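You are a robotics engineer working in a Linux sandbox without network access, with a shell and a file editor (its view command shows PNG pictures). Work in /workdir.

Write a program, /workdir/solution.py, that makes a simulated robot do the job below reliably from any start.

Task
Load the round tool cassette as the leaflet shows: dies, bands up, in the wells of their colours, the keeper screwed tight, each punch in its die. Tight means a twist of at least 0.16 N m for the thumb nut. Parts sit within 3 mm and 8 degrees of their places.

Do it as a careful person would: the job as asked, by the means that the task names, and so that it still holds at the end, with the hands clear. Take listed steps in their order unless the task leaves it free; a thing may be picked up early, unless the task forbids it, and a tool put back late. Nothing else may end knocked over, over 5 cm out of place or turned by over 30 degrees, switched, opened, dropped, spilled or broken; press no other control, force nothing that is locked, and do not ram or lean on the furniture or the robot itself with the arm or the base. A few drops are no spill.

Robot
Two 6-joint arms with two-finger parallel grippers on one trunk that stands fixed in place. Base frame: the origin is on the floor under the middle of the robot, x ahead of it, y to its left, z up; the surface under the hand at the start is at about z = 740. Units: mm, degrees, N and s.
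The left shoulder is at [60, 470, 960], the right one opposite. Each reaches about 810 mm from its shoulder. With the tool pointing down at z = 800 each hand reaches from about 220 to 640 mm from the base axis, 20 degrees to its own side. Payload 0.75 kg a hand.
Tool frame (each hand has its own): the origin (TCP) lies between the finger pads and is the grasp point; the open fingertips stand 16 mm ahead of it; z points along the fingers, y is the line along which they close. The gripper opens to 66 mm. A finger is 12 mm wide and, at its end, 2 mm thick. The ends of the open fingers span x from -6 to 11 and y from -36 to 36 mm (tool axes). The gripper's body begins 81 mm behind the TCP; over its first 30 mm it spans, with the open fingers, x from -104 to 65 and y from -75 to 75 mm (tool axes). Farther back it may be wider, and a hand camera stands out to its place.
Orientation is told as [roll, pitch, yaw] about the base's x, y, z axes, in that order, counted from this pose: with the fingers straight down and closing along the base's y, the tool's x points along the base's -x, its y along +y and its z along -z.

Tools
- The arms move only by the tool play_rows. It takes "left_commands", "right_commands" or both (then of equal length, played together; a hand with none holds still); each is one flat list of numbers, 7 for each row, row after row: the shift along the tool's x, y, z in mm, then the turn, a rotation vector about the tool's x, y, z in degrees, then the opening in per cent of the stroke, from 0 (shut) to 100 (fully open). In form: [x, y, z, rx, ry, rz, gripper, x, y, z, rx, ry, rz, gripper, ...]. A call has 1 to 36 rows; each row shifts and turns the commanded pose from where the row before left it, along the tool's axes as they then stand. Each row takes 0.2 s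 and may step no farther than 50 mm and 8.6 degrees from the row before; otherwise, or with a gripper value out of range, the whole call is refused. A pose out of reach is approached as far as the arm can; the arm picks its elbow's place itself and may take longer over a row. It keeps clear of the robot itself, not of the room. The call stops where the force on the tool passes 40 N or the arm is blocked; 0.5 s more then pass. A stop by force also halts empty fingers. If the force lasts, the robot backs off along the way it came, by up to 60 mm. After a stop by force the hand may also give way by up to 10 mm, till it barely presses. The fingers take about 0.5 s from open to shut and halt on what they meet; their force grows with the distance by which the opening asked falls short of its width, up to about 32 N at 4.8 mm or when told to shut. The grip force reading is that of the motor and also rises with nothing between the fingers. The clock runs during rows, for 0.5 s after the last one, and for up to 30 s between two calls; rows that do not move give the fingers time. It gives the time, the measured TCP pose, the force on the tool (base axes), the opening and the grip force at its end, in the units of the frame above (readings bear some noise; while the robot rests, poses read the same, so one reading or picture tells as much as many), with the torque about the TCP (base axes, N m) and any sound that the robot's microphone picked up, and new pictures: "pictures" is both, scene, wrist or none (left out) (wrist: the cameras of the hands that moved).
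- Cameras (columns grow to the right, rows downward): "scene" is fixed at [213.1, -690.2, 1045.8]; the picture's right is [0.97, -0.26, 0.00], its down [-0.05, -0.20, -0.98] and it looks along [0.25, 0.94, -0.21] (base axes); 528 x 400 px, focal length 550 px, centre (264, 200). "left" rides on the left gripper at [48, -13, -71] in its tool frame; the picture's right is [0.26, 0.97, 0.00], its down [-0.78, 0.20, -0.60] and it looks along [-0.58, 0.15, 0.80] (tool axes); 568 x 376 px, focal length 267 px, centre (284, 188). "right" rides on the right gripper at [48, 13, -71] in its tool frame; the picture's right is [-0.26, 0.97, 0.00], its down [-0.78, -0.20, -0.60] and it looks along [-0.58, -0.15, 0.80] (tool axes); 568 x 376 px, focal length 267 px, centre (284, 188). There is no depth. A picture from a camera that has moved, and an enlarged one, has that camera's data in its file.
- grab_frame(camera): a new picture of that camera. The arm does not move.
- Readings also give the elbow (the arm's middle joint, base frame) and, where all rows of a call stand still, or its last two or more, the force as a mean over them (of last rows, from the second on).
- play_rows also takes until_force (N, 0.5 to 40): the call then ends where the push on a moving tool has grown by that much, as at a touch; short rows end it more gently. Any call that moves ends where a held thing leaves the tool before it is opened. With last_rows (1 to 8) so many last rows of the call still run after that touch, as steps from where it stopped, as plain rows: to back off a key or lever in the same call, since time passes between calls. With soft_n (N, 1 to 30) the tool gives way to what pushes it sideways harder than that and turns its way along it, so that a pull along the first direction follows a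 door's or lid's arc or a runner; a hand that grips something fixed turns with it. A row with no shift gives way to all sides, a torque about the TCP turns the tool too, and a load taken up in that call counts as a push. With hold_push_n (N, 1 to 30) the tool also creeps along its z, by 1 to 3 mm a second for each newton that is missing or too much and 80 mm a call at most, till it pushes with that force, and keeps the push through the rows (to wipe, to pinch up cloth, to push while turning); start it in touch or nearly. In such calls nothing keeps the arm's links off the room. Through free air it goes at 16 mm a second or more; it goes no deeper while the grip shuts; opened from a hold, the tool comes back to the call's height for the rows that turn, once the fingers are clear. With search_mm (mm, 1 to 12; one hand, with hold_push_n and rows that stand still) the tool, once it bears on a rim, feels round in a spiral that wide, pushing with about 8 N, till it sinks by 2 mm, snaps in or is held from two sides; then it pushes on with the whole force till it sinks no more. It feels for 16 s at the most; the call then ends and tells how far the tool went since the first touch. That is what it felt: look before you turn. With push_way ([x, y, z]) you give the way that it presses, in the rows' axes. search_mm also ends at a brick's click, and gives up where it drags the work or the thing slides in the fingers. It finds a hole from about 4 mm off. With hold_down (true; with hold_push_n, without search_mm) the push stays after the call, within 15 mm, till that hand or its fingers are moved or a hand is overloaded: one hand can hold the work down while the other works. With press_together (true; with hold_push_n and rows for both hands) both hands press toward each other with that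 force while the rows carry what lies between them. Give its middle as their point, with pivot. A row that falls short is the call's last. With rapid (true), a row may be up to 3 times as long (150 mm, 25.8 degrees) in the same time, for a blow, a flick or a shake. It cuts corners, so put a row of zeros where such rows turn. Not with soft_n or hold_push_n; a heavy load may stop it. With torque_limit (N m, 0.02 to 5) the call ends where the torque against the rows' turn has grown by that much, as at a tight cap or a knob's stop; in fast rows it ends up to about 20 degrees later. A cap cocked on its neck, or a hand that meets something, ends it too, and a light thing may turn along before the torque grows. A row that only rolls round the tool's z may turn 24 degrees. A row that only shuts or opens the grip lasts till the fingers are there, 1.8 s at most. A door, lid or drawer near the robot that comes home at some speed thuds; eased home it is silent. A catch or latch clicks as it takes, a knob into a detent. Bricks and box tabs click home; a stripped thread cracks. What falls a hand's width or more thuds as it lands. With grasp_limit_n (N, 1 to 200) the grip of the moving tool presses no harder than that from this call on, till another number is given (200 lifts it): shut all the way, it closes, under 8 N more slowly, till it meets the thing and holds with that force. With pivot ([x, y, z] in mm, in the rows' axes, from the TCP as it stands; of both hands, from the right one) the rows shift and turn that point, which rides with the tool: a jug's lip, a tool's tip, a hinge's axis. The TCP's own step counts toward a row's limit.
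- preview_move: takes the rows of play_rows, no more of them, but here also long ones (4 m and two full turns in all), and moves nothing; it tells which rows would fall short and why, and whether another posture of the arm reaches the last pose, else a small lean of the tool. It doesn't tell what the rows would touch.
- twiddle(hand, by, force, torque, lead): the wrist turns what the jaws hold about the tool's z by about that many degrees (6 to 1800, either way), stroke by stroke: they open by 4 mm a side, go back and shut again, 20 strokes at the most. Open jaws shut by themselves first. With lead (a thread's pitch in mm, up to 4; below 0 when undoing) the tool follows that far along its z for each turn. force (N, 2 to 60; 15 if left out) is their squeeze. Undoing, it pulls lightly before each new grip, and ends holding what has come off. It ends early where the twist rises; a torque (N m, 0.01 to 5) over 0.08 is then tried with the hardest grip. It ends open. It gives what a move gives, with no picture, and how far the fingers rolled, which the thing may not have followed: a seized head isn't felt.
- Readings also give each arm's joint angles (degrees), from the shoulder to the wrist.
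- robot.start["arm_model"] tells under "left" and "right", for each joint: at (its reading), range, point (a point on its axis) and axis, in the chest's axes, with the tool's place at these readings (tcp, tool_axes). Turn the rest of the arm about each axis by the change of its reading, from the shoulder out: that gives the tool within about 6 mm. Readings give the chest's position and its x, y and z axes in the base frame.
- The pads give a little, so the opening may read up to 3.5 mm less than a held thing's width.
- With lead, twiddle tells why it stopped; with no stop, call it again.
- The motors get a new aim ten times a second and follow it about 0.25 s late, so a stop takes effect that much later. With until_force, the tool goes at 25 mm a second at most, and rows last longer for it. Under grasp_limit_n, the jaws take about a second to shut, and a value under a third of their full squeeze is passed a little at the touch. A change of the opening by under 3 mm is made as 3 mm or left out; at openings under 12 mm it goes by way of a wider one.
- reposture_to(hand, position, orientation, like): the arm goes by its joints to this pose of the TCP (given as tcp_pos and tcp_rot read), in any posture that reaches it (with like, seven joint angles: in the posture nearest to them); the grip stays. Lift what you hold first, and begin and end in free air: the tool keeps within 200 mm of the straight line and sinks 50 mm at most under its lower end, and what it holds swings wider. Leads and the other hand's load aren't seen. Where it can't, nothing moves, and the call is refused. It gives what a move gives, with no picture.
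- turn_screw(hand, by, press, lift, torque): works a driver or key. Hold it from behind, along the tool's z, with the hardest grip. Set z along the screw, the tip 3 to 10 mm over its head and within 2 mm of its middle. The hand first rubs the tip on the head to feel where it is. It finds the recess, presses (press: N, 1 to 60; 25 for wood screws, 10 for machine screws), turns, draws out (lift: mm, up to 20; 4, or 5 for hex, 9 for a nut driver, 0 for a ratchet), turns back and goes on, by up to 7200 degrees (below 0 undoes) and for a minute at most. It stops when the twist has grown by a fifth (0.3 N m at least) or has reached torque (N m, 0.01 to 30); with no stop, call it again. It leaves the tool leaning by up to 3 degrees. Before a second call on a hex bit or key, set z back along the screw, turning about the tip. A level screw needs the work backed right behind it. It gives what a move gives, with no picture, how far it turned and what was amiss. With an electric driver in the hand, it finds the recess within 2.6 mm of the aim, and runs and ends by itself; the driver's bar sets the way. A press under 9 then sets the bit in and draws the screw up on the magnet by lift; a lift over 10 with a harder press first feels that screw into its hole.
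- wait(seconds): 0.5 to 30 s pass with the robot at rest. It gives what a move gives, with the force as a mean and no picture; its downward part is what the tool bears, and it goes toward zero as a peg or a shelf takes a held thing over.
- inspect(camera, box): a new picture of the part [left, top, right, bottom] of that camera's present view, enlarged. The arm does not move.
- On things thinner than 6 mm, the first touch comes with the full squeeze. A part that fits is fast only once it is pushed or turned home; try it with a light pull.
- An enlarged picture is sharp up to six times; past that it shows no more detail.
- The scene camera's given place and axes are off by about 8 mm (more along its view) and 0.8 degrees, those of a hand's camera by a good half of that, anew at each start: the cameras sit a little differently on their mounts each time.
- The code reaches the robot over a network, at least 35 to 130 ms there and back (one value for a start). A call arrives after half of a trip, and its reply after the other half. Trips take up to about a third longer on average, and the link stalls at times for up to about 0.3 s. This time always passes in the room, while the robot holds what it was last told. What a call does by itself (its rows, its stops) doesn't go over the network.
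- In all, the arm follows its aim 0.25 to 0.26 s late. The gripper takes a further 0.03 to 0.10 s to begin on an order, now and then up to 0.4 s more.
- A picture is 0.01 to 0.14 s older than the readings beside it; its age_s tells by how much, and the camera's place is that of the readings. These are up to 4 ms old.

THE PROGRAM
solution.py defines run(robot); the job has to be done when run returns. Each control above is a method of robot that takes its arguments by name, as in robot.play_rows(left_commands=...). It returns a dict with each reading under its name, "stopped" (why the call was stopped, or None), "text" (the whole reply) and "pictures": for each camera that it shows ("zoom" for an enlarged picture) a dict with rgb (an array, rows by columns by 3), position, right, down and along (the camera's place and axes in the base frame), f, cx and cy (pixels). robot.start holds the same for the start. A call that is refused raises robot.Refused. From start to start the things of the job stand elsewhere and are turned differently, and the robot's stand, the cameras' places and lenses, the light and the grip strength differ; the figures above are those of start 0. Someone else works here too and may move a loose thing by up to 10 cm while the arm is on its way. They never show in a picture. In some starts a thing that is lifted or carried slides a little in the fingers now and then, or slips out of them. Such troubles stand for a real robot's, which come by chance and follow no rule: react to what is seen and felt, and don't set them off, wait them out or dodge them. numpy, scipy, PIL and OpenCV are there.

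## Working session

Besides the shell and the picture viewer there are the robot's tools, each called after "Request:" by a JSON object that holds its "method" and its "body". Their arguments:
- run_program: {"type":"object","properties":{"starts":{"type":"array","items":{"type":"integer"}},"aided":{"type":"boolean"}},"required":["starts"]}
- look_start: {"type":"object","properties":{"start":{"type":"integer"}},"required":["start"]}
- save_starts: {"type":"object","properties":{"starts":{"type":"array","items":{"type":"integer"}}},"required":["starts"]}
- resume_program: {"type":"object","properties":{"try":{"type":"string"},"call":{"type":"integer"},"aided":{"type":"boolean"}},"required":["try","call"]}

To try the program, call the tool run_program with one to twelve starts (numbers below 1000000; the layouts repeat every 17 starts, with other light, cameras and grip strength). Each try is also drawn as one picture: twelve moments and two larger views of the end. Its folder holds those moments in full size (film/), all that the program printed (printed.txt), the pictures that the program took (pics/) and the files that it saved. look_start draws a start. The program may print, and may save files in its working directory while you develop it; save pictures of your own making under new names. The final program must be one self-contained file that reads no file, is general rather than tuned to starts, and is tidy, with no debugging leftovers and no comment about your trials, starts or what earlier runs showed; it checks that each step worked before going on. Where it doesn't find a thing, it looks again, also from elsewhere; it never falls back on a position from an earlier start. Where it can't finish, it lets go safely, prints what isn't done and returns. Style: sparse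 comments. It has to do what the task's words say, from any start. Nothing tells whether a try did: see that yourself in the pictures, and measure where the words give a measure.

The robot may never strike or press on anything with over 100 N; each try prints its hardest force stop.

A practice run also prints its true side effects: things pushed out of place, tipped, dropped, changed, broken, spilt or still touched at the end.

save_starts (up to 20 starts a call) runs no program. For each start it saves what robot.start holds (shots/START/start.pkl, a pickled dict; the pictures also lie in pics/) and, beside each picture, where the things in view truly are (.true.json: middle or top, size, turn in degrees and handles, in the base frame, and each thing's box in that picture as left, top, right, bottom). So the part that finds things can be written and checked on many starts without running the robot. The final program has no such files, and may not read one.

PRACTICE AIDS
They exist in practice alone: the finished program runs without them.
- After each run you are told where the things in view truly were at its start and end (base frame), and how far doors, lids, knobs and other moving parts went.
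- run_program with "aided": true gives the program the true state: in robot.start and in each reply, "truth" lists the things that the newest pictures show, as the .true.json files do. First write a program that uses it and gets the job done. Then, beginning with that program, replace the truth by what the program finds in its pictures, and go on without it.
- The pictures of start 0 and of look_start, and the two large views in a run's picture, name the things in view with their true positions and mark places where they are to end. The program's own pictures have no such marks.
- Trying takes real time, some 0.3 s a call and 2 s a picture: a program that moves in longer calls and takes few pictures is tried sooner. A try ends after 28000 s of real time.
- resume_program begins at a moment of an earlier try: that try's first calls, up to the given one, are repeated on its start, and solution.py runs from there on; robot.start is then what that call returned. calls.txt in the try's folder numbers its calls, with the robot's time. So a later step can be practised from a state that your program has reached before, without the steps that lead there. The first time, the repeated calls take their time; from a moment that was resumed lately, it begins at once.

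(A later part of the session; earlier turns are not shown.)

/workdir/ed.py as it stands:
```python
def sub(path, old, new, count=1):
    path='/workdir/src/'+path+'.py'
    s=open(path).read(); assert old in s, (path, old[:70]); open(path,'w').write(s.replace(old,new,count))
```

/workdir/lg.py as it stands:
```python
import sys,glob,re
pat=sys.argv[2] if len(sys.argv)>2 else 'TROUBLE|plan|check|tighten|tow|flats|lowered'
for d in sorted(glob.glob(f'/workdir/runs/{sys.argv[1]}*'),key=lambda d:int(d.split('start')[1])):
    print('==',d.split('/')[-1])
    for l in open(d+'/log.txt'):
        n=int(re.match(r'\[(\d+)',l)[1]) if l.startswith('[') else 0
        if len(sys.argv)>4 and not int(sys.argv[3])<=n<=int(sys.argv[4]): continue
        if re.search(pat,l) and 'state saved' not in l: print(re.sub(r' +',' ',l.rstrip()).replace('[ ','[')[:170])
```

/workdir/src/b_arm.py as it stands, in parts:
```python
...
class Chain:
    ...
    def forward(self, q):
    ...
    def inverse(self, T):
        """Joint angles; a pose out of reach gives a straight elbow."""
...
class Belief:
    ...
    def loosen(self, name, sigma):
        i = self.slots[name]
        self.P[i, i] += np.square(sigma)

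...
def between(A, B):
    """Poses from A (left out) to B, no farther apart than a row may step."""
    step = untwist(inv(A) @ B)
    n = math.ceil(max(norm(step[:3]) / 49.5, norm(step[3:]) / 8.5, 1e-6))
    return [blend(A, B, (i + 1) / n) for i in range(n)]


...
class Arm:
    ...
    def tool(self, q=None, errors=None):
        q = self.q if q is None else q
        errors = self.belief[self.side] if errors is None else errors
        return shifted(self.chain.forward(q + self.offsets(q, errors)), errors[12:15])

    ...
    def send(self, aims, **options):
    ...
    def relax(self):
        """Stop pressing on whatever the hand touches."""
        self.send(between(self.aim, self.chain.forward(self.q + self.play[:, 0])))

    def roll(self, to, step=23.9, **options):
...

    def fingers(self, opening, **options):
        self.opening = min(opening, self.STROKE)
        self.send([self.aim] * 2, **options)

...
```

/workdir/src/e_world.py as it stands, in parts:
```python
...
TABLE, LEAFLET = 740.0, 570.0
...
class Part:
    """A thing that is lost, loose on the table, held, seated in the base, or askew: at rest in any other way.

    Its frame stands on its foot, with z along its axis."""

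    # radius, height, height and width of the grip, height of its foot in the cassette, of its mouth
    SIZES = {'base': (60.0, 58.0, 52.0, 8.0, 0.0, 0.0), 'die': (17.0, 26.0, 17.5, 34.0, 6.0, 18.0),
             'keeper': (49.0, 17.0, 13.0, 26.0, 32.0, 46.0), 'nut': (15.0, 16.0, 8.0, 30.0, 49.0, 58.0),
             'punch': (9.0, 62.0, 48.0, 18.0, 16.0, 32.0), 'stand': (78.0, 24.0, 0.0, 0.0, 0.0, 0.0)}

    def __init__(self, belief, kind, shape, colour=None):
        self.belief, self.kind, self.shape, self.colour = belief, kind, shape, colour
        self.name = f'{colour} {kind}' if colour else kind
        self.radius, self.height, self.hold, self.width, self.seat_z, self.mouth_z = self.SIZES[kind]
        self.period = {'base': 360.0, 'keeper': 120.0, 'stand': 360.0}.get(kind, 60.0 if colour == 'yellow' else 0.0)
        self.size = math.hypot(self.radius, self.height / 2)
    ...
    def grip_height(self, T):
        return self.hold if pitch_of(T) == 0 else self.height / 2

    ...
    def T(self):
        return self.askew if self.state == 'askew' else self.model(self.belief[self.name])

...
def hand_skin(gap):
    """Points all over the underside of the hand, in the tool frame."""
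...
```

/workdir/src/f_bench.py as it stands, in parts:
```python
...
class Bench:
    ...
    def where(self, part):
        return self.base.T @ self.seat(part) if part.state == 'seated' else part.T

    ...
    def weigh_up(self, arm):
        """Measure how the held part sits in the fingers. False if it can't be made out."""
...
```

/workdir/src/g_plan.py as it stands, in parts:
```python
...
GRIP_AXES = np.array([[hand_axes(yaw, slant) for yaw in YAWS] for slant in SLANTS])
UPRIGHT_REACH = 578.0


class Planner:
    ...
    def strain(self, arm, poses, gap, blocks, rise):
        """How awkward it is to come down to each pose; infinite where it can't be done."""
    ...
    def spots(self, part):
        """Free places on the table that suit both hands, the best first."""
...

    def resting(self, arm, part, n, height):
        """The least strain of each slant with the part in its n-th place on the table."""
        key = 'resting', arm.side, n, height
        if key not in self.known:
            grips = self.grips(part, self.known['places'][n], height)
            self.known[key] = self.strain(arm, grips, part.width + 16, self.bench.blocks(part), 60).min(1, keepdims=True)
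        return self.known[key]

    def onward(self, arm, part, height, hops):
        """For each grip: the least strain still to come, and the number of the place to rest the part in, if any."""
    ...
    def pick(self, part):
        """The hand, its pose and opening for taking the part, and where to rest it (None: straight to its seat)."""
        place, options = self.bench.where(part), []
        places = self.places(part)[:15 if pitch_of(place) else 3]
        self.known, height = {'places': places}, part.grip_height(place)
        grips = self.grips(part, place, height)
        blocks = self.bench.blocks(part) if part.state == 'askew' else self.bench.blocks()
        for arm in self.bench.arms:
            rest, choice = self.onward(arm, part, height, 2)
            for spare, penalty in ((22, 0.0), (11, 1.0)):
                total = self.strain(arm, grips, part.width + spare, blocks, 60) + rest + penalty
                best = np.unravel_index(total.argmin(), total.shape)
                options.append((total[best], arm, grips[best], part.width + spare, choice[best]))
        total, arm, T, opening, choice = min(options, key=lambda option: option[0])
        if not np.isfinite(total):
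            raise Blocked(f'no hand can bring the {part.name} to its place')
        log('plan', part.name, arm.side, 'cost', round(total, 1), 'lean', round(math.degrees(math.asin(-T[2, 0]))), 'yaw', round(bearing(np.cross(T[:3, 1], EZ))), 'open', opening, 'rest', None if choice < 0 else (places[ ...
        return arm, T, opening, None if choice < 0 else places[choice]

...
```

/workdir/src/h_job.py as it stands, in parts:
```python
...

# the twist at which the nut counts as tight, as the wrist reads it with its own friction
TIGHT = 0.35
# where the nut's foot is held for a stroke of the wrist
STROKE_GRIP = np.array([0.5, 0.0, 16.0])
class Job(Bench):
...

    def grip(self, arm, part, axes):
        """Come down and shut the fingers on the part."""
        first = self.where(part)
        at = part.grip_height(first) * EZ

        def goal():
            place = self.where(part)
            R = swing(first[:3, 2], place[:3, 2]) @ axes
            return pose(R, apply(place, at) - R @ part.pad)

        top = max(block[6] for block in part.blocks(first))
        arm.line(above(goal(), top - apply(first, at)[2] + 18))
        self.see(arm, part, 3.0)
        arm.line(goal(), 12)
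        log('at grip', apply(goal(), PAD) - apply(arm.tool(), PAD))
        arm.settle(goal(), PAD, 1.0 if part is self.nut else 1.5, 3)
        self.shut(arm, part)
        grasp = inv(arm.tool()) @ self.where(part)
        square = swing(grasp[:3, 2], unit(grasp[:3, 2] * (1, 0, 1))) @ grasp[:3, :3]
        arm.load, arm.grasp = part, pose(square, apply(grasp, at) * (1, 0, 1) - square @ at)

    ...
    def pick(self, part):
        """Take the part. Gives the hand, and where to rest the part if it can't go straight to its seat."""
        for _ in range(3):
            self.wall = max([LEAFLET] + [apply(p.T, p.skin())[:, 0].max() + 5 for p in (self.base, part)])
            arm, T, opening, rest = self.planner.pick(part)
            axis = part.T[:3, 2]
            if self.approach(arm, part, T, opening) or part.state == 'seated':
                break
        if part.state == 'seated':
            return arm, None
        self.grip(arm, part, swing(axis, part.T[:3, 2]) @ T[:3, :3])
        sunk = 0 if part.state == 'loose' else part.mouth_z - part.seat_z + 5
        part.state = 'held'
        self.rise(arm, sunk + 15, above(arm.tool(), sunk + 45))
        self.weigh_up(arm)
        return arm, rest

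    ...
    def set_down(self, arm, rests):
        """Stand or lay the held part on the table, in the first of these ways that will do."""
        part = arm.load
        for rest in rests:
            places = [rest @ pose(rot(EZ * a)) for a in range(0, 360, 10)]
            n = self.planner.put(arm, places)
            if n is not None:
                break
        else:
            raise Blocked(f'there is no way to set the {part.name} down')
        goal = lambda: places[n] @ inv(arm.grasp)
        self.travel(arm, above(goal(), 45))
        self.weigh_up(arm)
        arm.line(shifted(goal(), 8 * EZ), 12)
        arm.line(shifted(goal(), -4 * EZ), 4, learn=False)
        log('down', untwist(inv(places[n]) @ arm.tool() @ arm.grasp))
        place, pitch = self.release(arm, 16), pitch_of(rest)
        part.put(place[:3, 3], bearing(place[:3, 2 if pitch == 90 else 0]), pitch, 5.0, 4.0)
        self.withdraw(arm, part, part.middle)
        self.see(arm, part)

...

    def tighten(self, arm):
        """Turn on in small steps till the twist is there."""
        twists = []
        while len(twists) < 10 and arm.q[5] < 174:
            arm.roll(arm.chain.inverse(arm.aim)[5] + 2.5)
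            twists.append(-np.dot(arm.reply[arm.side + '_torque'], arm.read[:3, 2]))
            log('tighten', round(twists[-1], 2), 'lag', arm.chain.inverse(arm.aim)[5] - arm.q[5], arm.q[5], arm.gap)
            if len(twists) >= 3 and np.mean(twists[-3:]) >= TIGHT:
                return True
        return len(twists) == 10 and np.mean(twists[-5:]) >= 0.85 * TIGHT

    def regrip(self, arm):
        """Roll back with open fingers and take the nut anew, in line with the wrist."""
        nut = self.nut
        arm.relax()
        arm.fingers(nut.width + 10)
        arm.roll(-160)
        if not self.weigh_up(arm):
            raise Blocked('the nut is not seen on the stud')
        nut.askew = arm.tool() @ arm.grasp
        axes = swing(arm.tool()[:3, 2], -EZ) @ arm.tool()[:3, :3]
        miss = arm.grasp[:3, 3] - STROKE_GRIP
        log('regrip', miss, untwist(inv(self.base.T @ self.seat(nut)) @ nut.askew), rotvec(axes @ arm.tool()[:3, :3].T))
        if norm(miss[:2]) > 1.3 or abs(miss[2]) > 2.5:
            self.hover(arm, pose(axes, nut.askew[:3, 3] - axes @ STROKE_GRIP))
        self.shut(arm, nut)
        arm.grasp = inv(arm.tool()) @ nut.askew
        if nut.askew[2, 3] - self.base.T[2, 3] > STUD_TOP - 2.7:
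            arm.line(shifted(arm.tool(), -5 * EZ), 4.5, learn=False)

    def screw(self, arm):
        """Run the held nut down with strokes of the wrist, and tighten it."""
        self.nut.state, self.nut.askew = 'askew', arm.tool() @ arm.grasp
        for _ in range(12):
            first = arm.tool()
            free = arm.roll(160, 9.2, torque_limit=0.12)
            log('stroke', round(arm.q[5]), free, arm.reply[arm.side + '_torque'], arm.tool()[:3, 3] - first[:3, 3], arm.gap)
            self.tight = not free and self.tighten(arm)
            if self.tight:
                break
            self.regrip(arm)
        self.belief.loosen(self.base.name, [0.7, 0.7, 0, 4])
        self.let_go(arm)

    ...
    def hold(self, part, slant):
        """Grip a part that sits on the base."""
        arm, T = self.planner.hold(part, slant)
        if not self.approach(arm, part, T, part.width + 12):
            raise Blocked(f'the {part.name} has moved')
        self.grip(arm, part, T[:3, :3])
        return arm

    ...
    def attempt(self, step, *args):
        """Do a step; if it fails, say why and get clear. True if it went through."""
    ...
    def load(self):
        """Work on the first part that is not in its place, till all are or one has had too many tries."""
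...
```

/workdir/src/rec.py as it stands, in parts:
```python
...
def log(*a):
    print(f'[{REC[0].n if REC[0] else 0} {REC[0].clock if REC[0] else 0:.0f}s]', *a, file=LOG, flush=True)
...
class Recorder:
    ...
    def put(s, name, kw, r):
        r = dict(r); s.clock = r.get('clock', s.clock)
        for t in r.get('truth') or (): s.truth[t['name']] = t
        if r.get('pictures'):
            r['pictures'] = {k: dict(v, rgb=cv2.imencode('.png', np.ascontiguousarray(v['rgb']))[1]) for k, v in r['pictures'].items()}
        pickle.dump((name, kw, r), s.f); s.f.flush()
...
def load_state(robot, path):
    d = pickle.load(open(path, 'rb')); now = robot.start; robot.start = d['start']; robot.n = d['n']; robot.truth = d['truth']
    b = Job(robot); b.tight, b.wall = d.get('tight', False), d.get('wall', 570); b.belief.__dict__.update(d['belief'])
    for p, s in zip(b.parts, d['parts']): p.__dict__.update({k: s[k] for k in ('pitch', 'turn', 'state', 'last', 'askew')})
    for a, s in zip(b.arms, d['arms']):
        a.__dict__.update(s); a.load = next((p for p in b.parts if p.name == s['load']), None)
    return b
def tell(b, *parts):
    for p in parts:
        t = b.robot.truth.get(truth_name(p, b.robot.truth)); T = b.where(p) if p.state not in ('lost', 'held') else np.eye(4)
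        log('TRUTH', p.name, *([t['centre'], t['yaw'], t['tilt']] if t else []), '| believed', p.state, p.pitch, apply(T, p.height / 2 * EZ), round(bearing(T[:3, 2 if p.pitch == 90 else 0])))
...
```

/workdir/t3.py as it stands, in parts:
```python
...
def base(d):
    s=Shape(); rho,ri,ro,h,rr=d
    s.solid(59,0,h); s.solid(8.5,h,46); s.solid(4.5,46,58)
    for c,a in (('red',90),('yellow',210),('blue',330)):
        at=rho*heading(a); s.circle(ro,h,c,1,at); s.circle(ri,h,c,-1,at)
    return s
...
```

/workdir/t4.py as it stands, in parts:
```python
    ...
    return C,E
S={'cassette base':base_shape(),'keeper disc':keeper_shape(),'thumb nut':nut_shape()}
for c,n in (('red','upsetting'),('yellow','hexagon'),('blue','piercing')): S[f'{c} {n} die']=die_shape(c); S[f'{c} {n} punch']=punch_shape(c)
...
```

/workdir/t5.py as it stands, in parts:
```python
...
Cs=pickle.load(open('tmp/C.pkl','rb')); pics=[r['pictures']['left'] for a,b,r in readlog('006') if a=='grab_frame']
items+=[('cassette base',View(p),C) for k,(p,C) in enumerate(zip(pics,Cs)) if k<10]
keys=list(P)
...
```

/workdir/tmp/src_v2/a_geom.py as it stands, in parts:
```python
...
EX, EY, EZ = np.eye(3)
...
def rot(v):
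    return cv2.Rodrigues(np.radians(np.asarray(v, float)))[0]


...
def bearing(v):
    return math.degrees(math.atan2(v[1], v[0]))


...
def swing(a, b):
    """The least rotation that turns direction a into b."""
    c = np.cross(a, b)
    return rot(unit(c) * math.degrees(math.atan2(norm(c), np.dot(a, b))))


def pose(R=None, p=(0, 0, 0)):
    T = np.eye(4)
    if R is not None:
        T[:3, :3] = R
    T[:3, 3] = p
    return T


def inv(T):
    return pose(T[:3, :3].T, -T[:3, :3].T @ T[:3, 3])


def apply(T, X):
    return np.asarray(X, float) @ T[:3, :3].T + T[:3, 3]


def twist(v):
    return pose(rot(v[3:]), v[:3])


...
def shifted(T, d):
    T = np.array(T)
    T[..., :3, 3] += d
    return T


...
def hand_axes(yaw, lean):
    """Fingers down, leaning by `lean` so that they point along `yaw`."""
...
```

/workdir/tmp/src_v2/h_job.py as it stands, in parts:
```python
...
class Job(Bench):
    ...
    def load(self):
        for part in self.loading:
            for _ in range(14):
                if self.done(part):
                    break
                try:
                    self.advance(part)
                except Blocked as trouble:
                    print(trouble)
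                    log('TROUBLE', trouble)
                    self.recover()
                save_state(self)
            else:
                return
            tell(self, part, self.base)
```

```bash
cd /workdir && cp solution.py tmp/solution_017.py && cat > solution.py <<'E'
import numpy as np
def run(robot):
    f=open('log.txt','w')
    def show(tag,r):
        print(tag,'q',r['left_joint angles'][6],'Tz',r['left_torque'][2],'F',r['left_finger_force'],'gap',r['left_finger_gap'],(r['stopped'] or '')[:70],file=f,flush=True)
    def roll(steps,g=0,**o):
        return robot.play_rows(left_commands=[v for s in steps for v in (0,0,0,0,0,s,g)],**o)
    def truth(tag):
        r=robot.grab_frame(camera='left')
        print(tag,[(t['name'],t['centre'],t['yaw']) for t in r.get('truth',[]) if 'nut' in t['name'] or 'base' in t['name']],file=f,flush=True)
    truth('begin')
    show('stroke',roll([9.2]*30,torque_limit=0.12)); truth('after stroke')
    for lim in (0.10,0.14,0.17,0.20,0.23,0.26,0.30):
        show('open',roll([0,0,0],60)); show('back',roll([-15,0,0],60)); show('pre',roll([1,1,0,0],60)); show('shut',roll([0,0,0,0],0))
        show(f'limit {lim}',roll([1.5]*12,torque_limit=lim)); truth('')
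    show('open',roll([0,0,0],60)); show('back',roll([-15,-15,0],60))
    for k in range(8): show('free',roll([2.5,0],60))
    show('still',roll([0,0,0,0],60))
    show('shut',roll([0,0,0,0],0))
    for k in range(8): show('held',roll([2.5,0],0))
    for k in range(3): show('held, still',roll([1.5]*4+[0]*5,0))
    show('open',roll([0,0,0],60)); truth('')
    for tq in (0.17,0.25,0.4):
        r=robot.twiddle(hand='left',by=60,force=60,torque=tq,lead=1.25)
        show(f'twiddle {tq}',r); print(r['text'].split('1.0]]')[-1],file=f); truth('')
E
```

```text
(no output)
```

Request:
{"method": "resume_program", "body": {"try": "017_start3", "call": 241, "aided": true}}

```text
start 3: the program ran to its end; ended at 524 s after 76 calls; force stops 0; side effects: cas nut is still touched; picture: runs/018_start3/film.png
truly, at the start (base frame, mm): cassette base middle [484.0, 333.0, 769.0], turned 0.0 degrees; red upsetting die middle [301.0, 233.0, 753.0], turned -171.0 degrees; red upsetting punch middle [505.0, -184.0, 771.0], turned 100.0 degrees; yellow hexagon die middle [336.0, 141.0, 753.0], turned 47.0 degrees; yellow hexagon punch middle [426.0, 191.0, 771.0], turned -128.0 degrees; blue piercing die middle [486.0, 127.0, 753.0], turned -72.0 degrees; blue piercing punch middle [422.0, -117.0, 771.0], turned -150.0 degrees; keeper disc middle [452.0, 5.0, 748.0], turned -75.0 degrees; thumb nut middle [559.0, 148.0, 748.0], turned 147.0 degrees; carbide segment middle [395.0, -287.0, 754.0], turned 110.0 degrees; punch stand middle [560.0, -35.0, 752.0], turned -90.0 degrees; carbide segment middle [460.0, -287.0, 754.0], turned -110.0 degrees; carbide segment middle [395.0, -345.0, 754.0], turned -10.0 degrees; carbide segment middle [525.0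, -287.0, 754.0], turned 40.0 degrees; carbide segment middle [460.0, -345.0, 754.0], turned 10.0 degrees; carbide segment middle [525.0, -345.0, 754.0], turned 175.0 degrees
truly, at the end (base frame, mm): cassette base middle [493.0, 324.0, 769.0], turned -5.0 degrees; red upsetting die middle [495.0, 357.0, 759.0], turned 165.0 degrees; red upsetting punch middle [505.0, -184.0, 771.0], turned 100.0 degrees; yellow hexagon die middle [463.0, 311.0, 759.0], turned 85.0 degrees; yellow hexagon punch middle [426.0, 191.0, 771.0], turned -128.0 degrees; blue piercing punch middle [422.0, -117.0, 771.0], turned -150.0 degrees; keeper disc middle [493.0, 325.0, 780.0], turned -5.0 degrees; thumb nut middle [493.0, 324.0, 797.0], turned -43.0 degrees; carbide segment middle [395.0, -345.0, 754.0], turned -10.0 degrees; punch stand middle [560.0, -35.0, 752.0], turned -90.0 degrees; carbide segment middle [395.0, -287.0, 754.0], turned 110.0 degrees; flanged casing middle [465.0, -470.0, 757.0], turned -90.0 degrees; leaflet middle [774.0, 67.0, 873.0], turned -86.0 degrees; carbide segment middle [460.0, -345.0, 754.0], turned 10.0 degrees; carbide segment middle [460.0, -287.0, 754.0], turned -110.0 degrees; clamp ring middle [465.0, -595.0, 748.0], turned -70.0 degrees
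```

```bash
cd /workdir && sed -e "s/'cassette base'/B/; s/'thumb nut'/N/" runs/018_start3/log.txt | cut -c1-170
```

```text
begin [(B, [483.0, 333.0, 769.0], -1.0), (N, [483.0, 333.0, 798.0], 35.0)]
stroke q 63.2 Tz -0.19 F 20.0 gap 29.6 stopped in row 13 (left hand): the torque grew by the amount asked; th
after stroke [(B, [482.0, 333.0, 769.0], -1.0), (N, [482.0, 333.0, 797.0], -36.0)]
open q 63.9 Tz -0.09 F 0.0 gap 39.2 
back q 78.8 Tz -0.06 F 0.2 gap 39.2 
pre q 76.8 Tz -0.03 F 0.0 gap 39.2 
shut q 76.9 Tz 0.05 F 20.0 gap 29.2 
limit 0.1 q 74.8 Tz -0.18 F 20.1 gap 29.2 stopped in row 3 (left hand): the torque grew by the amount asked; the
 [(B, [482.0, 333.0, 769.0], -1.0), (N, [482.0, 333.0, 797.0], -36.0)]
open q 74.8 Tz -0.04 F 0.0 gap 39.2 
back q 90.0 Tz -0.04 F 0.1 gap 39.2 
pre q 88.4 Tz -0.07 F 0.1 gap 39.2 
shut q 88.4 Tz 0.05 F 19.9 gap 29.2 
limit 0.14 q 73.0 Tz -0.17 F 19.8 gap 29.2 stopped in row 12 (left hand): the torque grew by the amount asked; th
 [(B, [482.0, 333.0, 769.0], -1.0), (N, [482.0, 333.0, 797.0], -37.0)]
open q 73.6 Tz -0.11 F 0.0 gap 39.2 
back q 88.3 Tz -0.11 F 0.1 gap 39.2 
pre q 87.2 Tz 0.09 F 0.1 gap 39.2 
shut q 86.8 Tz 0.01 F 19.9 gap 29.2 
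limit 0.17 q 70.3 Tz -0.03 F 19.7 gap 29.2 stopped in row 12 (left hand): the torque grew by the amount asked; th
 [(B, [482.0, 333.0, 769.0], -1.0), (N, [482.0, 333.0, 797.0], -37.0)]
open q 70.4 Tz 0.04 F 0.0 gap 39.2 
back q 85.4 Tz -0.03 F 0.2 gap 39.2 
pre q 83.6 Tz -0.06 F 0.1 gap 39.2 
shut q 83.7 Tz 0.07 F 19.8 gap 29.2 
limit 0.2 q 66.3 Tz 0.17 F 20.1 gap 28.8 
 [(B, [482.0, 333.0, 769.0], -1.0), (N, [482.0, 333.0, 797.0], -37.0)]
open q 65.9 Tz -0.01 F 0.1 gap 40.0 
back q 80.5 Tz -0.07 F 0.1 gap 40.0 
pre q 78.5 Tz -0.03 F 0.1 gap 40.0 
shut q 78.5 Tz -0.04 F 20.1 gap 29.2 
limit 0.23 q 61.4 Tz 0.12 F 19.7 gap 28.8 
 [(B, [482.0, 333.0, 769.0], -1.0), (N, [482.0, 333.0, 797.0], -37.0)]
open q 60.7 Tz 0.08 F 0.1 gap 39.6 
back q 74.9 Tz -0.06 F 0.1 gap 39.6 
pre q 73.7 Tz -0.02 F 0.0 gap 39.6 
shut q 73.5 Tz 0.07 F 19.7 gap 29.2 
limit 0.26 q 56.1 Tz 0.12 F 19.9 gap 28.4 
 [(B, [482.0, 333.0, 769.0], -1.0), (N, [482.0, 333.0, 797.0], -37.0)]
open q 55.4 Tz 0.08 F 0.1 gap 39.2 
back q 70.2 Tz -0.06 F 0.1 gap 39.2 
pre q 68.9 Tz 0.09 F 0.0 gap 39.2 
shut q 68.7 Tz 0.11 F 20.1 gap 29.2 
limit 0.3 q 51.6 Tz 0.22 F 19.7 gap 28.0 
 [(B, [483.0, 333.0, 769.0], -2.0), (N, [483.0, 333.0, 797.0], -37.0)]
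open q 50.6 Tz 0.05 F 0.0 gap 40.0 
back q 80.5 Tz -0.05 F 0.1 gap 40.0 
free q 78.3 Tz -0.02 F 0.1 gap 40.0 
free q 75.9 Tz 0.13 F 0.0 gap 40.0 
free q 73.4 Tz 0.08 F 0.1 gap 40.0 
free q 71.1 Tz 0.07 F 0.1 gap 40.0 
free q 68.1 Tz -0.04 F 0.0 gap 40.0 
free q 65.9 Tz 0.13 F 0.2 gap 40.0 
free q 63.3 Tz 0.06 F 0.1 gap 40.0 
free q 60.9 Tz 0.07 F 0.1 gap 40.0 
still q 60.9 Tz 0.09 F 0.1 gap 40.0 
shut q 60.9 Tz 0.13 F 20.0 gap 29.2 
held q 59.3 Tz 0.24 F 20.1 gap 29.2 
held q 56.5 Tz 0.17 F 19.8 gap 29.2 
held q 53.7 Tz 0.15 F 19.9 gap 29.2 
held q 51.3 Tz 0.18 F 19.9 gap 29.2 
held q 49.1 Tz 0.18 F 19.9 gap 29.2 
held q 47.0 Tz 0.35 F 19.8 gap 29.2 
held q 43.6 Tz 0.08 F 20.2 gap 29.2 
held q 41.6 Tz 0.17 F 20.2 gap 29.2 
held, still q 35.8 Tz 0.23 F 19.8 gap 29.2 
held, still q 29.7 Tz 0.24 F 20.5 gap 28.8 
held, still q 23.2 Tz 0.11 F 20.0 gap 28.4 
open q 22.9 Tz 0.01 F 0.0 gap 39.2 
 [(B, [483.0, 333.0, 769.0], -2.0), (N, [483.0, 333.0, 797.0], -40.0)]
twiddle 0.17 q 2.4 Tz -0.13 F 0.1 gap 44.8 the twist at the wrist rose to the torque asked for

fingers rolled: 20.0
strokes: 2
stopped: the twist at the wrist rose to the torque asked for
 [(B, [483.0, 333.0, 769.0], -2.0), (N, [483.0, 333.0, 797.0], -40.0)]
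twiddle 0.25 q -35.3 Tz -0.03 F 0.1 gap 45.2 the twist at the wrist rose to the torque asked for

fingers rolled: 38.0
strokes: 2
stopped: the twist at the wrist rose to the torque asked for
 [(B, [492.0, 325.0, 769.0], -5.0), (N, [492.0, 325.0, 797.0], -43.0)]
twiddle 0.4 q -35.2 Tz -0.01 F 16.4 gap 0.0 the jaws are shut, and hold nothing

fingers rolled: 0.0
strokes: 0
stopped: the jaws are shut, and hold nothing
 [(B, [493.0, 324.0, 769.0], -5.0), (N, [493.0, 324.0, 797.0], -43.0)]
```

```bash
cd /workdir && cat build.sh && cat > exp2.py <<'E'
def run(robot):
    robot = Recorder(robot)
    job = load_state(robot, '/workdir/runs/017_start3/state_345.pkl')
    nut = job.nut
    def tw(arm): return round(-float(np.dot(arm.reply[arm.side + '_torque'], arm.read[:3, 2])), 2)
    for hold in (8, 11, 4.5, 1):
        nut.hold = hold
        try:
            arm = job.hold(nut, 0)
        except Blocked as e:
            log('EXP blocked', e); job.attempt(job.recover); continue
        job.weigh_up(arm)
        log('EXP hold', hold, 'grasp', arm.grasp[:3, 3], 'gap', arm.gap, 'q5', arm.q[5])
        for step, lim in ((3, 0.14), (3, 0.17), (3, 0.21), (9, 0.17), (9, 0.21), (9, 0.26)):
            q0 = arm.chain.inverse(arm.aim)[5]
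            free = arm.roll(q0 + 27, step + 0.01, torque_limit=lim)
            log('EXP', step, lim, 'free' if free else arm.reply['stopped'][:18], tw(arm), arm.gap, round(arm.q[5] - q0, 1))
            arm.fingers(40); arm.roll(q0 - 3); arm.roll(q0); arm.fingers(0)
        q0 = arm.chain.inverse(arm.aim)[5]; t = []
        for k in range(10):
            arm.roll(arm.chain.inverse(arm.aim)[5] + 2.5); t.append(tw(arm))
        log('EXP steps', t, np.mean(t[1:]), arm.gap)
        nut.state = 'askew'; nut.askew = arm.tool() @ arm.grasp
        job.attempt(job.let_go, arm); tell(job, nut, job.base)
E
./build.sh exp2.py
```

```text
#!/bin/sh
cd /workdir; cat src/a_geom.py src/b_arm.py src/c_vision.py src/d_parts.py src/e_world.py src/f_bench.py $(ls src/[g-q]_*.py 2>/dev/null) src/rec.py ${1:-exp.py} > solution.py; python3 -m py_compile solution.py; rm -rf __pycache__
```

Request:
{"method": "resume_program", "body": {"try": "017_start3", "call": 345, "aided": true}}

```text
start 3: the program ran to its end; ended at 774 s after 207 calls; force stops 0; side effects: none; picture: runs/019_start3/film.png
truly, at the start (base frame, mm): cassette base middle [484.0, 333.0, 769.0], turned 0.0 degrees; red upsetting die middle [301.0, 233.0, 753.0], turned -171.0 degrees; red upsetting punch middle [505.0, -184.0, 771.0], turned 100.0 degrees; yellow hexagon die middle [336.0, 141.0, 753.0], turned 47.0 degrees; yellow hexagon punch middle [426.0, 191.0, 771.0], turned -128.0 degrees; blue piercing die middle [486.0, 127.0, 753.0], turned -72.0 degrees; blue piercing punch middle [422.0, -117.0, 771.0], turned -150.0 degrees; keeper disc middle [452.0, 5.0, 748.0], turned -75.0 degrees; thumb nut middle [559.0, 148.0, 748.0], turned 147.0 degrees; carbide segment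 middle [395.0, -287.0, 754.0], turned 110.0 degrees; punch stand middle [560.0, -35.0, 752.0], turned -90.0 degrees; carbide segment middle [460.0, -287.0, 754.0], turned -110.0 degrees; carbide segment middle [395.0, -345.0, 754.0], turned -10.0 degrees; carbide segment middle [525.0, -287.0, 754.0], turned 40.0 degrees; carbide segment middle [460.0, -345.0, 754.0], turned 10.0 degrees; carbide segment middle [525.0, -345.0, 754.0], turned 175.0 degrees
truly, at the end (base frame, mm): cassette base middle [482.0, 335.0, 769.0], turned -5.0 degrees; red upsetting die middle [485.0, 368.0, 759.0], turned 165.0 degrees; red upsetting punch middle [505.0, -184.0, 771.0], turned 100.0 degrees; yellow hexagon die middle [453.0, 322.0, 759.0], turned 85.0 degrees; yellow hexagon punch middle [426.0, 191.0, 771.0], turned -128.0 degrees; blue piercing die middle [509.0, 317.0, 759.0], turned -92.0 degrees; blue piercing punch middle [422.0, -117.0, 771.0], turned -150.0 degrees; keeper disc middle [482.0, 336.0, 780.0], turned -5.0 degrees; thumb nut middle [482.0, 335.0, 797.0], turned -44.0 degrees; carbide segment middle [395.0, -345.0, 754.0], turned -10.0 degrees; carbide segment middle [395.0, -287.0, 754.0], turned 110.0 degrees; punch stand middle [560.0, -35.0, 752.0], turned -90.0 degrees; flanged casing middle [465.0, -470.0, 757.0], turned -90.0 degrees; leaflet middle [774.0, 67.0, 873.0], turned -86.0 degrees; carbide segment middle [460.0, -345.0, 754.0], turned 10.0 degrees; carbide segment middle [460.0, -287.0, 754.0], turned -110.0 degrees
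```

```bash
cd /workdir && python lg.py 019 'EXP|TRUTH|TROUBLE'
```

```text
== 019_start3
[352 510s] EXP hold 8 grasp [-0.35 0.06 17.67] gap 29.2 q5 -1.3327625292131862
[353 512s] EXP 3 0.14 stopped in row 4 ( -0.28 29.2 7.9
[358 521s] EXP 3 0.17 stopped in row 10 -0.12 29.2 24.1
[363 530s] EXP 3 0.21 free 0.29 29.2 25.1
[368 537s] EXP 9 0.17 free 0.15 29.2 25.6
[373 544s] EXP 9 0.21 free 0.3 29.2 24.9
[378 551s] EXP 9 0.26 free 0.32 29.2 25.4
[392 566s] EXP steps [0.16, 0.1, 0.25, 0.17, 0.25, 0.25, 0.26, 0.26, 0.27, 0.3] 0.23444444444444443 29.2
[396 569s] TRUTH nut [482.0, 334.0, 797.0] -43.0 0 | believed seated 0 [473.66 325.6 796.89] 165
[396 569s] TRUTH base [482.0, 334.0, 769.0] -4.0 0 | believed loose 0 [473.66 325.6 768.89] -5
[403 577s] EXP hold 11 grasp [0.17 -0.01 20.09] gap 29.2 q5 -0.9779314022202797
[404 579s] EXP 3 0.14 stopped in row 4 ( -0.13 29.2 6.4
[409 588s] EXP 3 0.17 stopped in row 10 -0.24 29.2 23.2
[414 597s] EXP 3 0.21 free 0.22 29.2 25.0
[419 604s] EXP 9 0.17 free 0.17 29.2 25.4
[424 611s] EXP 9 0.21 free 0.23 29.2 25.2
[429 618s] EXP 9 0.26 free 0.26 29.2 25.1
[443 633s] EXP steps [0.27, 0.23, 0.28, 0.32, 0.26, 0.15, 0.28, 0.3, 0.14, 0.22] 0.24222222222222223 29.2
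[447 637s] TRUTH nut [482.0, 335.0, 797.0] -43.0 0 | believed seated 0 [474.21 326.41 796.91] 165
[447 637s] TRUTH base [482.0, 335.0, 769.0] -4.0 0 | believed loose 0 [474.21 326.41 768.91] -5
[455 645s] EXP hold 4.5 grasp [0.23 -0.05 12.96] gap 29.2 q5 -0.8216199658987847
[456 648s] EXP 3 0.14 stopped in row 4 ( -0.26 29.2 7.2
[461 655s] EXP 3 0.17 free 0.2 29.2 25.5
[466 664s] EXP 3 0.21 free 0.29 29.2 25.4
[471 671s] EXP 9 0.17 free 0.17 29.2 25.5
[476 677s] EXP 9 0.21 free 0.19 29.2 25.5
[481 684s] EXP 9 0.26 free 0.19 29.2 25.3
[495 699s] EXP steps [0.18, 0.14, 0.26, 0.19, 0.17, 0.17, 0.16, 0.22, 0.25, 0.21] 0.19666666666666666 29.2
[499 703s] TRUTH nut [482.0, 335.0, 797.0] -43.0 0 | believed seated 0 [474.33 326.39 796.94] 165
[499 703s] TRUTH base [482.0, 335.0, 769.0] -4.0 0 | believed loose 0 [474.33 326.39 768.94] -5
[508 712s] EXP hold 1 grasp [-0.33 -0.08 9.41] gap 27.6 q5 -0.41840157896359115
[509 717s] EXP 3 0.14 free 0.21 27.2 25.6
[514 725s] EXP 3 0.17 stopped in row 9 ( -0.22 26.4 19.5
[519 735s] EXP 3 0.21 free 0.3 26.4 25.0
[524 741s] EXP 9 0.17 free 0.3 26.4 25.0
[529 748s] EXP 9 0.21 free 0.19 26.4 25.3
[534 754s] EXP 9 0.26 free 0.18 26.4 25.0
[548 770s] EXP steps [0.09, 0.12, 0.12, 0.11, 0.24, 0.24, 0.3, 0.16, 0.32, 0.28] 0.21 26.4
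[552 774s] TRUTH nut [482.0, 335.0, 797.0] -44.0 0 | believed seated 0 [475.13 326.99 796.96] 164
[552 774s] TRUTH base [482.0, 335.0, 769.0] -5.0 0 | believed loose 0 [475.13 326.99 768.96] -6
```

```bash
cd /workdir && python lg.py 017_start1 'plan|TROUBLE|held|TRUTH|down|at grip' 0 600 | awk '/==/{p=($2=="017_start1")} p' | tail -32; python lg.py 017_start13 'plan|TROUBLE|held|TRUTH|down|rummage|judge|check' 0 600 | tail -42 | head -24
```

```text
[170 212s] TRUTH nut [310.0, -123.0, 873.0] -54.0 2 | believed held 0 [0. 0. 8.] 0
[170 212s] TRUTH base [362.0, 151.0, 769.0] -62.0 0 | believed loose 0 [364.79 150.85 769.15] -62
[170 212s] TROUBLE there is no way to set the nut down
[172 214s] held nut 0.81 [0.01 -0.01 0. -0.01 -0.02 -0. ] gap 29.0
[172 214s] TRUTH nut [310.0, -123.0, 873.0] -54.0 2 | believed held 0 [0. 0. 8.] 0
[172 214s] TRUTH base [362.0, 151.0, 769.0] -62.0 0 | believed loose 0 [364.79 150.85 769.15] -62
[172 214s] TROUBLE there is no way to set the nut down
[174 215s] held nut 0.81 [0. 0.01 -0.01 0. 0.02 -0. ] gap 29.0
[174 215s] TRUTH nut [310.0, -123.0, 873.0] -54.0 2 | believed held 0 [0. 0. 8.] 0
[174 215s] TRUTH base [362.0, 151.0, 769.0] -62.0 0 | believed loose 0 [364.79 150.85 769.15] -62
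[174 215s] TROUBLE there is no way to set the nut down
[176 217s] held nut 0.81 [0. 0. -0.01 -0.01 -0.01 -0. ] gap 29.0
[176 217s] TRUTH nut [310.0, -123.0, 874.0] -54.0 2 | believed held 0 [0. 0. 8.] 0
[176 217s] TRUTH base [362.0, 151.0, 769.0] -62.0 0 | believed loose 0 [364.79 150.85 769.15] -62
[176 217s] TROUBLE there is no way to set the nut down
[178 219s] held nut 0.81 [0. 0.01 -0. 0.01 0.01 -0. ] gap 29.0
[178 219s] TRUTH nut [310.0, -123.0, 874.0] -54.0 2 | believed held 0 [0. 0. 8.] 0
[178 219s] TRUTH base [362.0, 151.0, 769.0] -62.0 0 | believed loose 0 [364.79 150.85 769.15] -62
[178 219s] TROUBLE there is no way to set the nut down
[180 221s] held nut 0.81 [-0. 0. 0. 0. 0.01 -0. ] gap 29.0
[180 221s] TRUTH nut [310.0, -123.0, 874.0] -54.0 2 | believed held 0 [0. 0. 8.] 0
[180 221s] TRUTH base [362.0, 151.0, 769.0] -62.0 0 | believed loose 0 [364.79 150.85 769.15] -62
[180 221s] TROUBLE there is no way to set the nut down
[182 223s] held nut 0.81 [-0.01 0.01 0. 0.04 0.04 0. ] gap 29.0
[182 223s] TRUTH nut [310.0, -123.0, 875.0] -54.0 2 | believed held 0 [0. 0. 8.] 0
[182 223s] TRUTH base [362.0, 151.0, 769.0] -62.0 0 | believed loose 0 [364.79 150.85 769.15] -62
[182 223s] TROUBLE there is no way to set the nut down
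[184 225s] held nut 0.81 [0.02 -0.01 -0. -0.05 -0.08 0. ] gap 29.0
[184 225s] TROUBLE there is no way to set the nut down
[186 226s] held nut 0.81 [-0.01 0.01 0.01 0.03 0.04 -0. ] gap 29.0
[186 226s] TROUBLE there is no way to set the nut down
[188 228s] held nut 0.81 [0. -0. 0. -0.02 0. -0. ] gap 29.0
[194 248s] TRUTH base [506.0, 107.0, 769.0] 111.0 0 | believed loose 0 [498.28 108.29 770.17] 111
[194 248s] plan nut left cost 0.5 lean 0 yaw -40 open 52.0 rest None
[204 260s] held nut 0.8 [-0.37 0.53 0.12 0.21 -0.01 -0.06] gap 29.1
[204 260s] TRUTH nut [371.0, 203.0, 793.0] 122.0 0 | believed held 0 [0. 0. 8.] 0
[204 260s] TRUTH base [506.0, 107.0, 769.0] 111.0 0 | believed loose 0 [498.14 108.4 770.25] 111
[205 262s] TROUBLE the left hand was stopped: stopped in row 8 (left hand): the held thing left the tool; the commanded pose is now the measured one
[207 266s] TRUTH nut [482.0, 120.0, 785.0] 126.0 0 | believed lost 0 [0. 0. 8.] 0
[207 266s] TRUTH base [506.0, 107.0, 769.0] 111.0 0 | believed loose 0 [498.14 108.4 770.25] 111
[211 268s] rummage nut 0.79 [475.52 120.44 775.73 -1.34 -8.79 -1.67] 34.8 True
[211 268s] judge nut [-22.33 12.58 -14.52 -1.44 -8.77 -3.04] False
[211 268s] TRUTH nut [482.0, 120.0, 785.0] 126.0 0 | believed askew 0 [474.3 120.65 783.63] -9
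[211 268s] TRUTH base [506.0, 107.0, 769.0] 111.0 0 | believed loose 0 [498.14 108.4 770.25] 111
[211 268s] TROUBLE no hand can bring the nut to its place
[212 272s] TRUTH nut [482.0, 120.0, 785.0] 126.0 0 | believed askew 0 [474.3 120.65 783.63] -9
[212 272s] TRUTH base [506.0, 107.0, 769.0] 111.0 0 | believed loose 0 [498.14 108.4 770.25] 111
[212 272s] TROUBLE no hand can bring the nut to its place
[213 274s] TRUTH nut [482.0, 120.0, 785.0] 126.0 0 | believed askew 0 [474.3 120.65 783.63] -9
[213 274s] TRUTH base [506.0, 107.0, 769.0] 111.0 0 | believed loose 0 [498.14 108.4 770.25] 111
[213 274s] TROUBLE no hand can bring the nut to its place
[214 276s] TRUTH nut [482.0, 120.0, 785.0] 126.0 0 | believed askew 0 [474.3 120.65 783.63] -9
[214 276s] TRUTH base [506.0, 107.0, 769.0] 111.0 0 | believed loose 0 [498.14 108.4 770.25] 111
[214 276s] TROUBLE no hand can bring the nut to its place
[215 279s] TRUTH nut [482.0, 120.0, 785.0] 126.0 0 | believed askew 0 [474.3 120.65 783.63] -9
[215 279s] TRUTH base [506.0, 107.0, 769.0] 111.0 0 | believed loose 0 [498.14 108.4 770.25] 111
```

```bash
cd /workdir && cat ed.py && python - <<'E'
from ed import sub
sub('b_arm','''        """Stop pressing on whatever the hand touches."""
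        self.send(between(self.aim, self.chain.forward(self.q + self.play[:, 0])))
''','''        """Stop pressing on whatever the hand touches, but do not turn the wrist back."""
        q = np.r_[(self.q + self.play[:, 0])[:5], self.chain.inverse(self.aim)[5]]
        self.send(between(self.aim, self.chain.forward(q)))
''')
sub('b_arm','''    def fingers(self, opening''','''    def twist(self):
        """The torque against the wrist's roll, the joint's own friction included."""
        return -np.dot(self.reply[self.side + '_torque'], self.read[:3, 2])

    def fingers(self, opening''')
sub('h_job','''# the twist at which the nut counts as tight, as the wrist reads it with its own friction
TIGHT = 0.35
''','''# twists as the wrist reads them: the least for a tight nut, and one that is plenty
TIGHT, PLENTY = 0.16, 0.35
''')
s=open('src/h_job.py').read()
a=s.index('    def tighten(self, arm):'); b=s.index('    def regrip(self, arm):')
s=s[:a]+'''    def tighten(self, arm):
        """Turn on in small steps till the twist is plenty or the pads slip in the hardest grip. True if it lasts."""
        twists = []
        for _ in range(10):
            arm.roll(arm.chain.inverse(arm.aim)[5] + 2.5)
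            twists.append(arm.twist())
            if len(twists) >= 3 and np.mean(twists[-3:]) >= PLENTY:
                break
        log('tighten', np.array(twists), np.mean(twists[1:]), arm.q[5], arm.gap, arm.reply[arm.side + '_finger_force'])
        return np.mean(twists[1:]) >= TIGHT

    def stroke(self, arm):
        """Turn the nut as far as the wrist goes, slowly when it is nearly down. True once it is tight."""
        left = self.nut.askew[2, 3] - self.base.T[2, 3] - self.nut.seat_z
        step = 9.2 if left > 1.8 else 4.5
        while arm.q[5] < 145:
            first = arm.tool()
            free = arm.roll(min(arm.chain.inverse(arm.aim)[5] + 35 * step - 1, 152), step, torque_limit=0.11)
            log('stroke', round(left, 2), round(arm.q[5]), free, round(arm.twist(), 2), arm.tool()[:3, 3] - first[:3, 3], arm.gap)
            if (not free or (left < 1.8 and arm.twist() > TIGHT)) and self.tighten(arm):
                return not free or not self.turns_freely(arm)
        return False

'''+s[b:]
open('src/h_job.py','w').write(s)
E
```

```text
def sub(path, old, new, count=1):
    path='/workdir/src/'+path+'.py'
    s=open(path).read(); assert old in s, (path, old[:70]); open(path,'w').write(s.replace(old,new,count))
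```

```bash
cd /workdir && python - <<'E'
from ed import sub
s=open('src/h_job.py').read()
a=s.index('    def stroke(self, arm):'); b=s.index('    def regrip(self, arm):')
s=s[:a]+'''    def stroke(self, arm):
        """Turn the nut as far as the wrist goes, slowly when it is nearly down. True once it is tight."""
        near = self.nut.askew[2, 3] - self.base.T[2, 3] < self.nut.seat_z + 1.8
        step = 4.6 if near else 9.2
        while arm.q[5] < 145:
            first = arm.tool()
            free = arm.roll(min(arm.chain.inverse(arm.aim)[5] + 34.9 * step, 160), step, torque_limit=0.11)
            log('stroke', near, round(arm.q[5]), free, round(arm.twist(), 2), arm.tool()[:3, 3] - first[:3, 3], arm.gap)
            if not free and arm.q[5] < 148 and self.tighten(arm):
                return True
            if free and near and arm.twist() > TIGHT:
                break
        return False

'''+s[b:]
a=s.index('        for _ in range(12):\n            first = arm.tool()'); b=s.index("        self.belief.loosen(self.base.name, [0.7")
s=s[:a]+'''        for _ in range(14):
            self.tight = self.stroke(arm)
            if self.tight:
                break
            self.regrip(arm)
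'''+s[b:]
open('src/h_job.py','w').write(s)

sub('h_job','''    def grip(self, arm, part, axes):
        """Come down and shut the fingers on the part."""
        first = self.where(part)
        at = part.grip_height(first) * EZ
''','''    def grip(self, arm, part, axes, height):
        """Come down and shut the fingers on the part, this far along its axis."""
        first, at = self.where(part), height * EZ
''')
sub('h_job','''            axis = part.T[:3, 2]
''','''            axis, height = part.T[:3, 2], apply(inv(part.T) @ T, part.pad)[2]
''')
sub('h_job','''swing(axis, part.T[:3, 2]) @ T[:3, :3])''','''swing(axis, part.T[:3, 2]) @ T[:3, :3], height)''')
sub('h_job','''        self.grip(arm, part, T[:3, :3])
''','''        self.grip(arm, part, T[:3, :3], part.hold)
''')
sub('h_job','''        for rest in rests:
            places = [rest @ pose(rot(EZ * a)) for a in range(0, 360, 10)]
            n = self.planner.put(arm, places)
''','''        for rest in rests + self.planner.anyhow(arm):
            places = [rest @ pose(rot(EZ * a)) for a in range(0, 360, 10)]
            n = self.planner.put(arm, shifted(places, 3 * EZ))
''')
sub('g_plan','''    def resting(self''','''    def anyhow(self, arm):
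        """Poses just over the table for the held part as it hangs from an upright hand."""
        poses = []
        for spot in self.spots(arm.load):
            tool = pose(hand_axes(bearing(spot - arm.chain.shoulder[:2]), 0), (*spot, TABLE))
            skin = np.vstack([hand_skin(arm.gap), apply(arm.grasp, arm.load.skin())])
            poses.append(shifted(tool @ arm.grasp, skin[:, 2].max() * EZ))
        return poses

    def resting(self''')
sub('g_plan','''        self.known, height = {'places': places}, part.grip_height(place)
        grips = self.grips(part, place, height)
        blocks = self.bench.blocks(part) if part.state == 'askew' else self.bench.blocks()
        for arm in self.bench.arms:
            rest, choice = self.onward(arm, part, height, 2)
            for spare, penalty in ((22, 0.0), (11, 1.0)):
                total = self.strain(arm, grips, part.width + spare, blocks, 60) + rest + penalty
                best = np.unravel_index(total.argmin(), total.shape)
                options.append((total[best], arm, grips[best], part.width + spare, choice[best]))
''','''        self.known = {'places': places}
        blocks = self.bench.blocks(part) if part.state == 'askew' else self.bench.blocks()
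        for spare, higher, leeway, penalty in TAKES:
            if any(option[0] < penalty for option in options):
                break
            height = part.grip_height(place) + higher * round(place[2, 2])
            grips = self.grips(part, place, height)
            lower = [block[:5] + (block[5] - leeway, block[6] - leeway) for block in blocks]
            for arm in self.bench.arms:
                rest, choice = self.onward(arm, part, height, 2)
                total = self.strain(arm, shifted(grips, leeway / 2 * EZ), part.width + spare, lower, 60) + rest + penalty
                best = np.unravel_index(total.argmin(), total.shape)
                options.append((total[best], arm, grips[best], part.width + spare, choice[best]))
''')
sub('g_plan','''UPRIGHT_REACH = 578.0
''','''# ways to take a part: the opening to spare, how much higher to grip, how far the fingers may graze, the penalty
TAKES = [(22, 0.0, 0.0, 0.0), (11, 0.0, 0.0, 1.0), (11, 3.5, 0.0, 4.0), (8, 3.5, 4.0, 30.0)]
UPRIGHT_REACH = 578.0
''')
sub('e_world',"'nut': (15.0, 16.0, 8.0, 30.0","'nut': (15.0, 16.0, 9.0, 30.0")
E
./build.sh; cat replay.py; cat t13.py
```

```text
from dev import *
def lib():
    names=sorted(os.path.basename(f)[:-3] for f in glob.glob('/workdir/src/[a-q]_*.py') if 'arm0' not in f)
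    g=load(*names); g['log']=lambda *a:print('   ',*a); g['dump']=lambda *a:0
    return g
class Rb: pass
def restore(g,path):
    d=pickle.load(open(path,'rb')); r=Rb(); r.start=d['start']; r.truth=d['truth']; b=g['Job'](r); b.belief.__dict__.update(d['belief'])
    for p,s in zip(b.parts,d['parts']): p.__dict__.update({k:s[k] for k in ('pitch','turn','state','last','askew')})
    for a,s in zip(b.arms,d['arms']):
        a.__dict__.update(s); a.load=next((p for p in b.parts if p.name==s['load']),None)
    return b
def view_at(g,b,L,k):
    n,kw,r=L[k]; arm=b.arms[kw['camera']=='right']
    arm.note(next(L[j][2] for j in range(k,-1,-1) if 'left_tcp_pos' in L[j][2]))
    return arm.own(g['View'](list(r['pictures'].values())[0],arm.gains))
from replay import *
import time
from t10 import truth
g=lib(); globals().update(g)
def tn(p,T):
    for n in T:
        if (p.kind in n.split()[-1:] or (p.kind == 'keeper' and 'keeper' in n)) and (not p.colour or p.colour in n): return n
out=[]
g['log']=lambda *a:out.append(f"{a[1][0]+a[1].split()[-1][:2]}:{a[2][0]}{a[4]}/{a[6]}{'R%d'%a[-1][1] if a[-1] is not None else ''}")
for s in map(int,sys.argv[1:]) if sys.argv[1:] else range(17):
    r=Rb(); r.start=pickle.load(open(f'shots/{s}/start.pkl','rb')); b=Job(r); T=truth(s); P=b.planner; out.clear()
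    for p in b.parts:
        n=tn(p,T)
        if n is None: print('missing',p.name); continue
        t=T[n]
        if t['tilt']>10:
            yaw={5:48,14:151}[s]; p.put(np.array(t['centre'])-31*heading(yaw),yaw,90,1)
        else: p.put(t['centre'],t['yaw'],0,1)
    t0=time.time()
    for p in b.loading:
        if p.state=='lost': continue
        try:
            if p is b.nut and P.berth() is not None:
                d=P.berth(); out.append(f'TOW{d[:2].round()}{P.hold(b.keeper,50)[0].side}'); b.belief.x[b.belief.slots['base'][:2]]+=d[:2]
            b.wall = max([LEAFLET] + [apply(b.where(q), q.skin())[:,0].max()+5 for q in (b.base, p)])
            P.pick(p)
        except Blocked as e: out.append('!!'+p.name)
        p.state='seated'
    print(s,*out,round(time.time()-t0,1))
```

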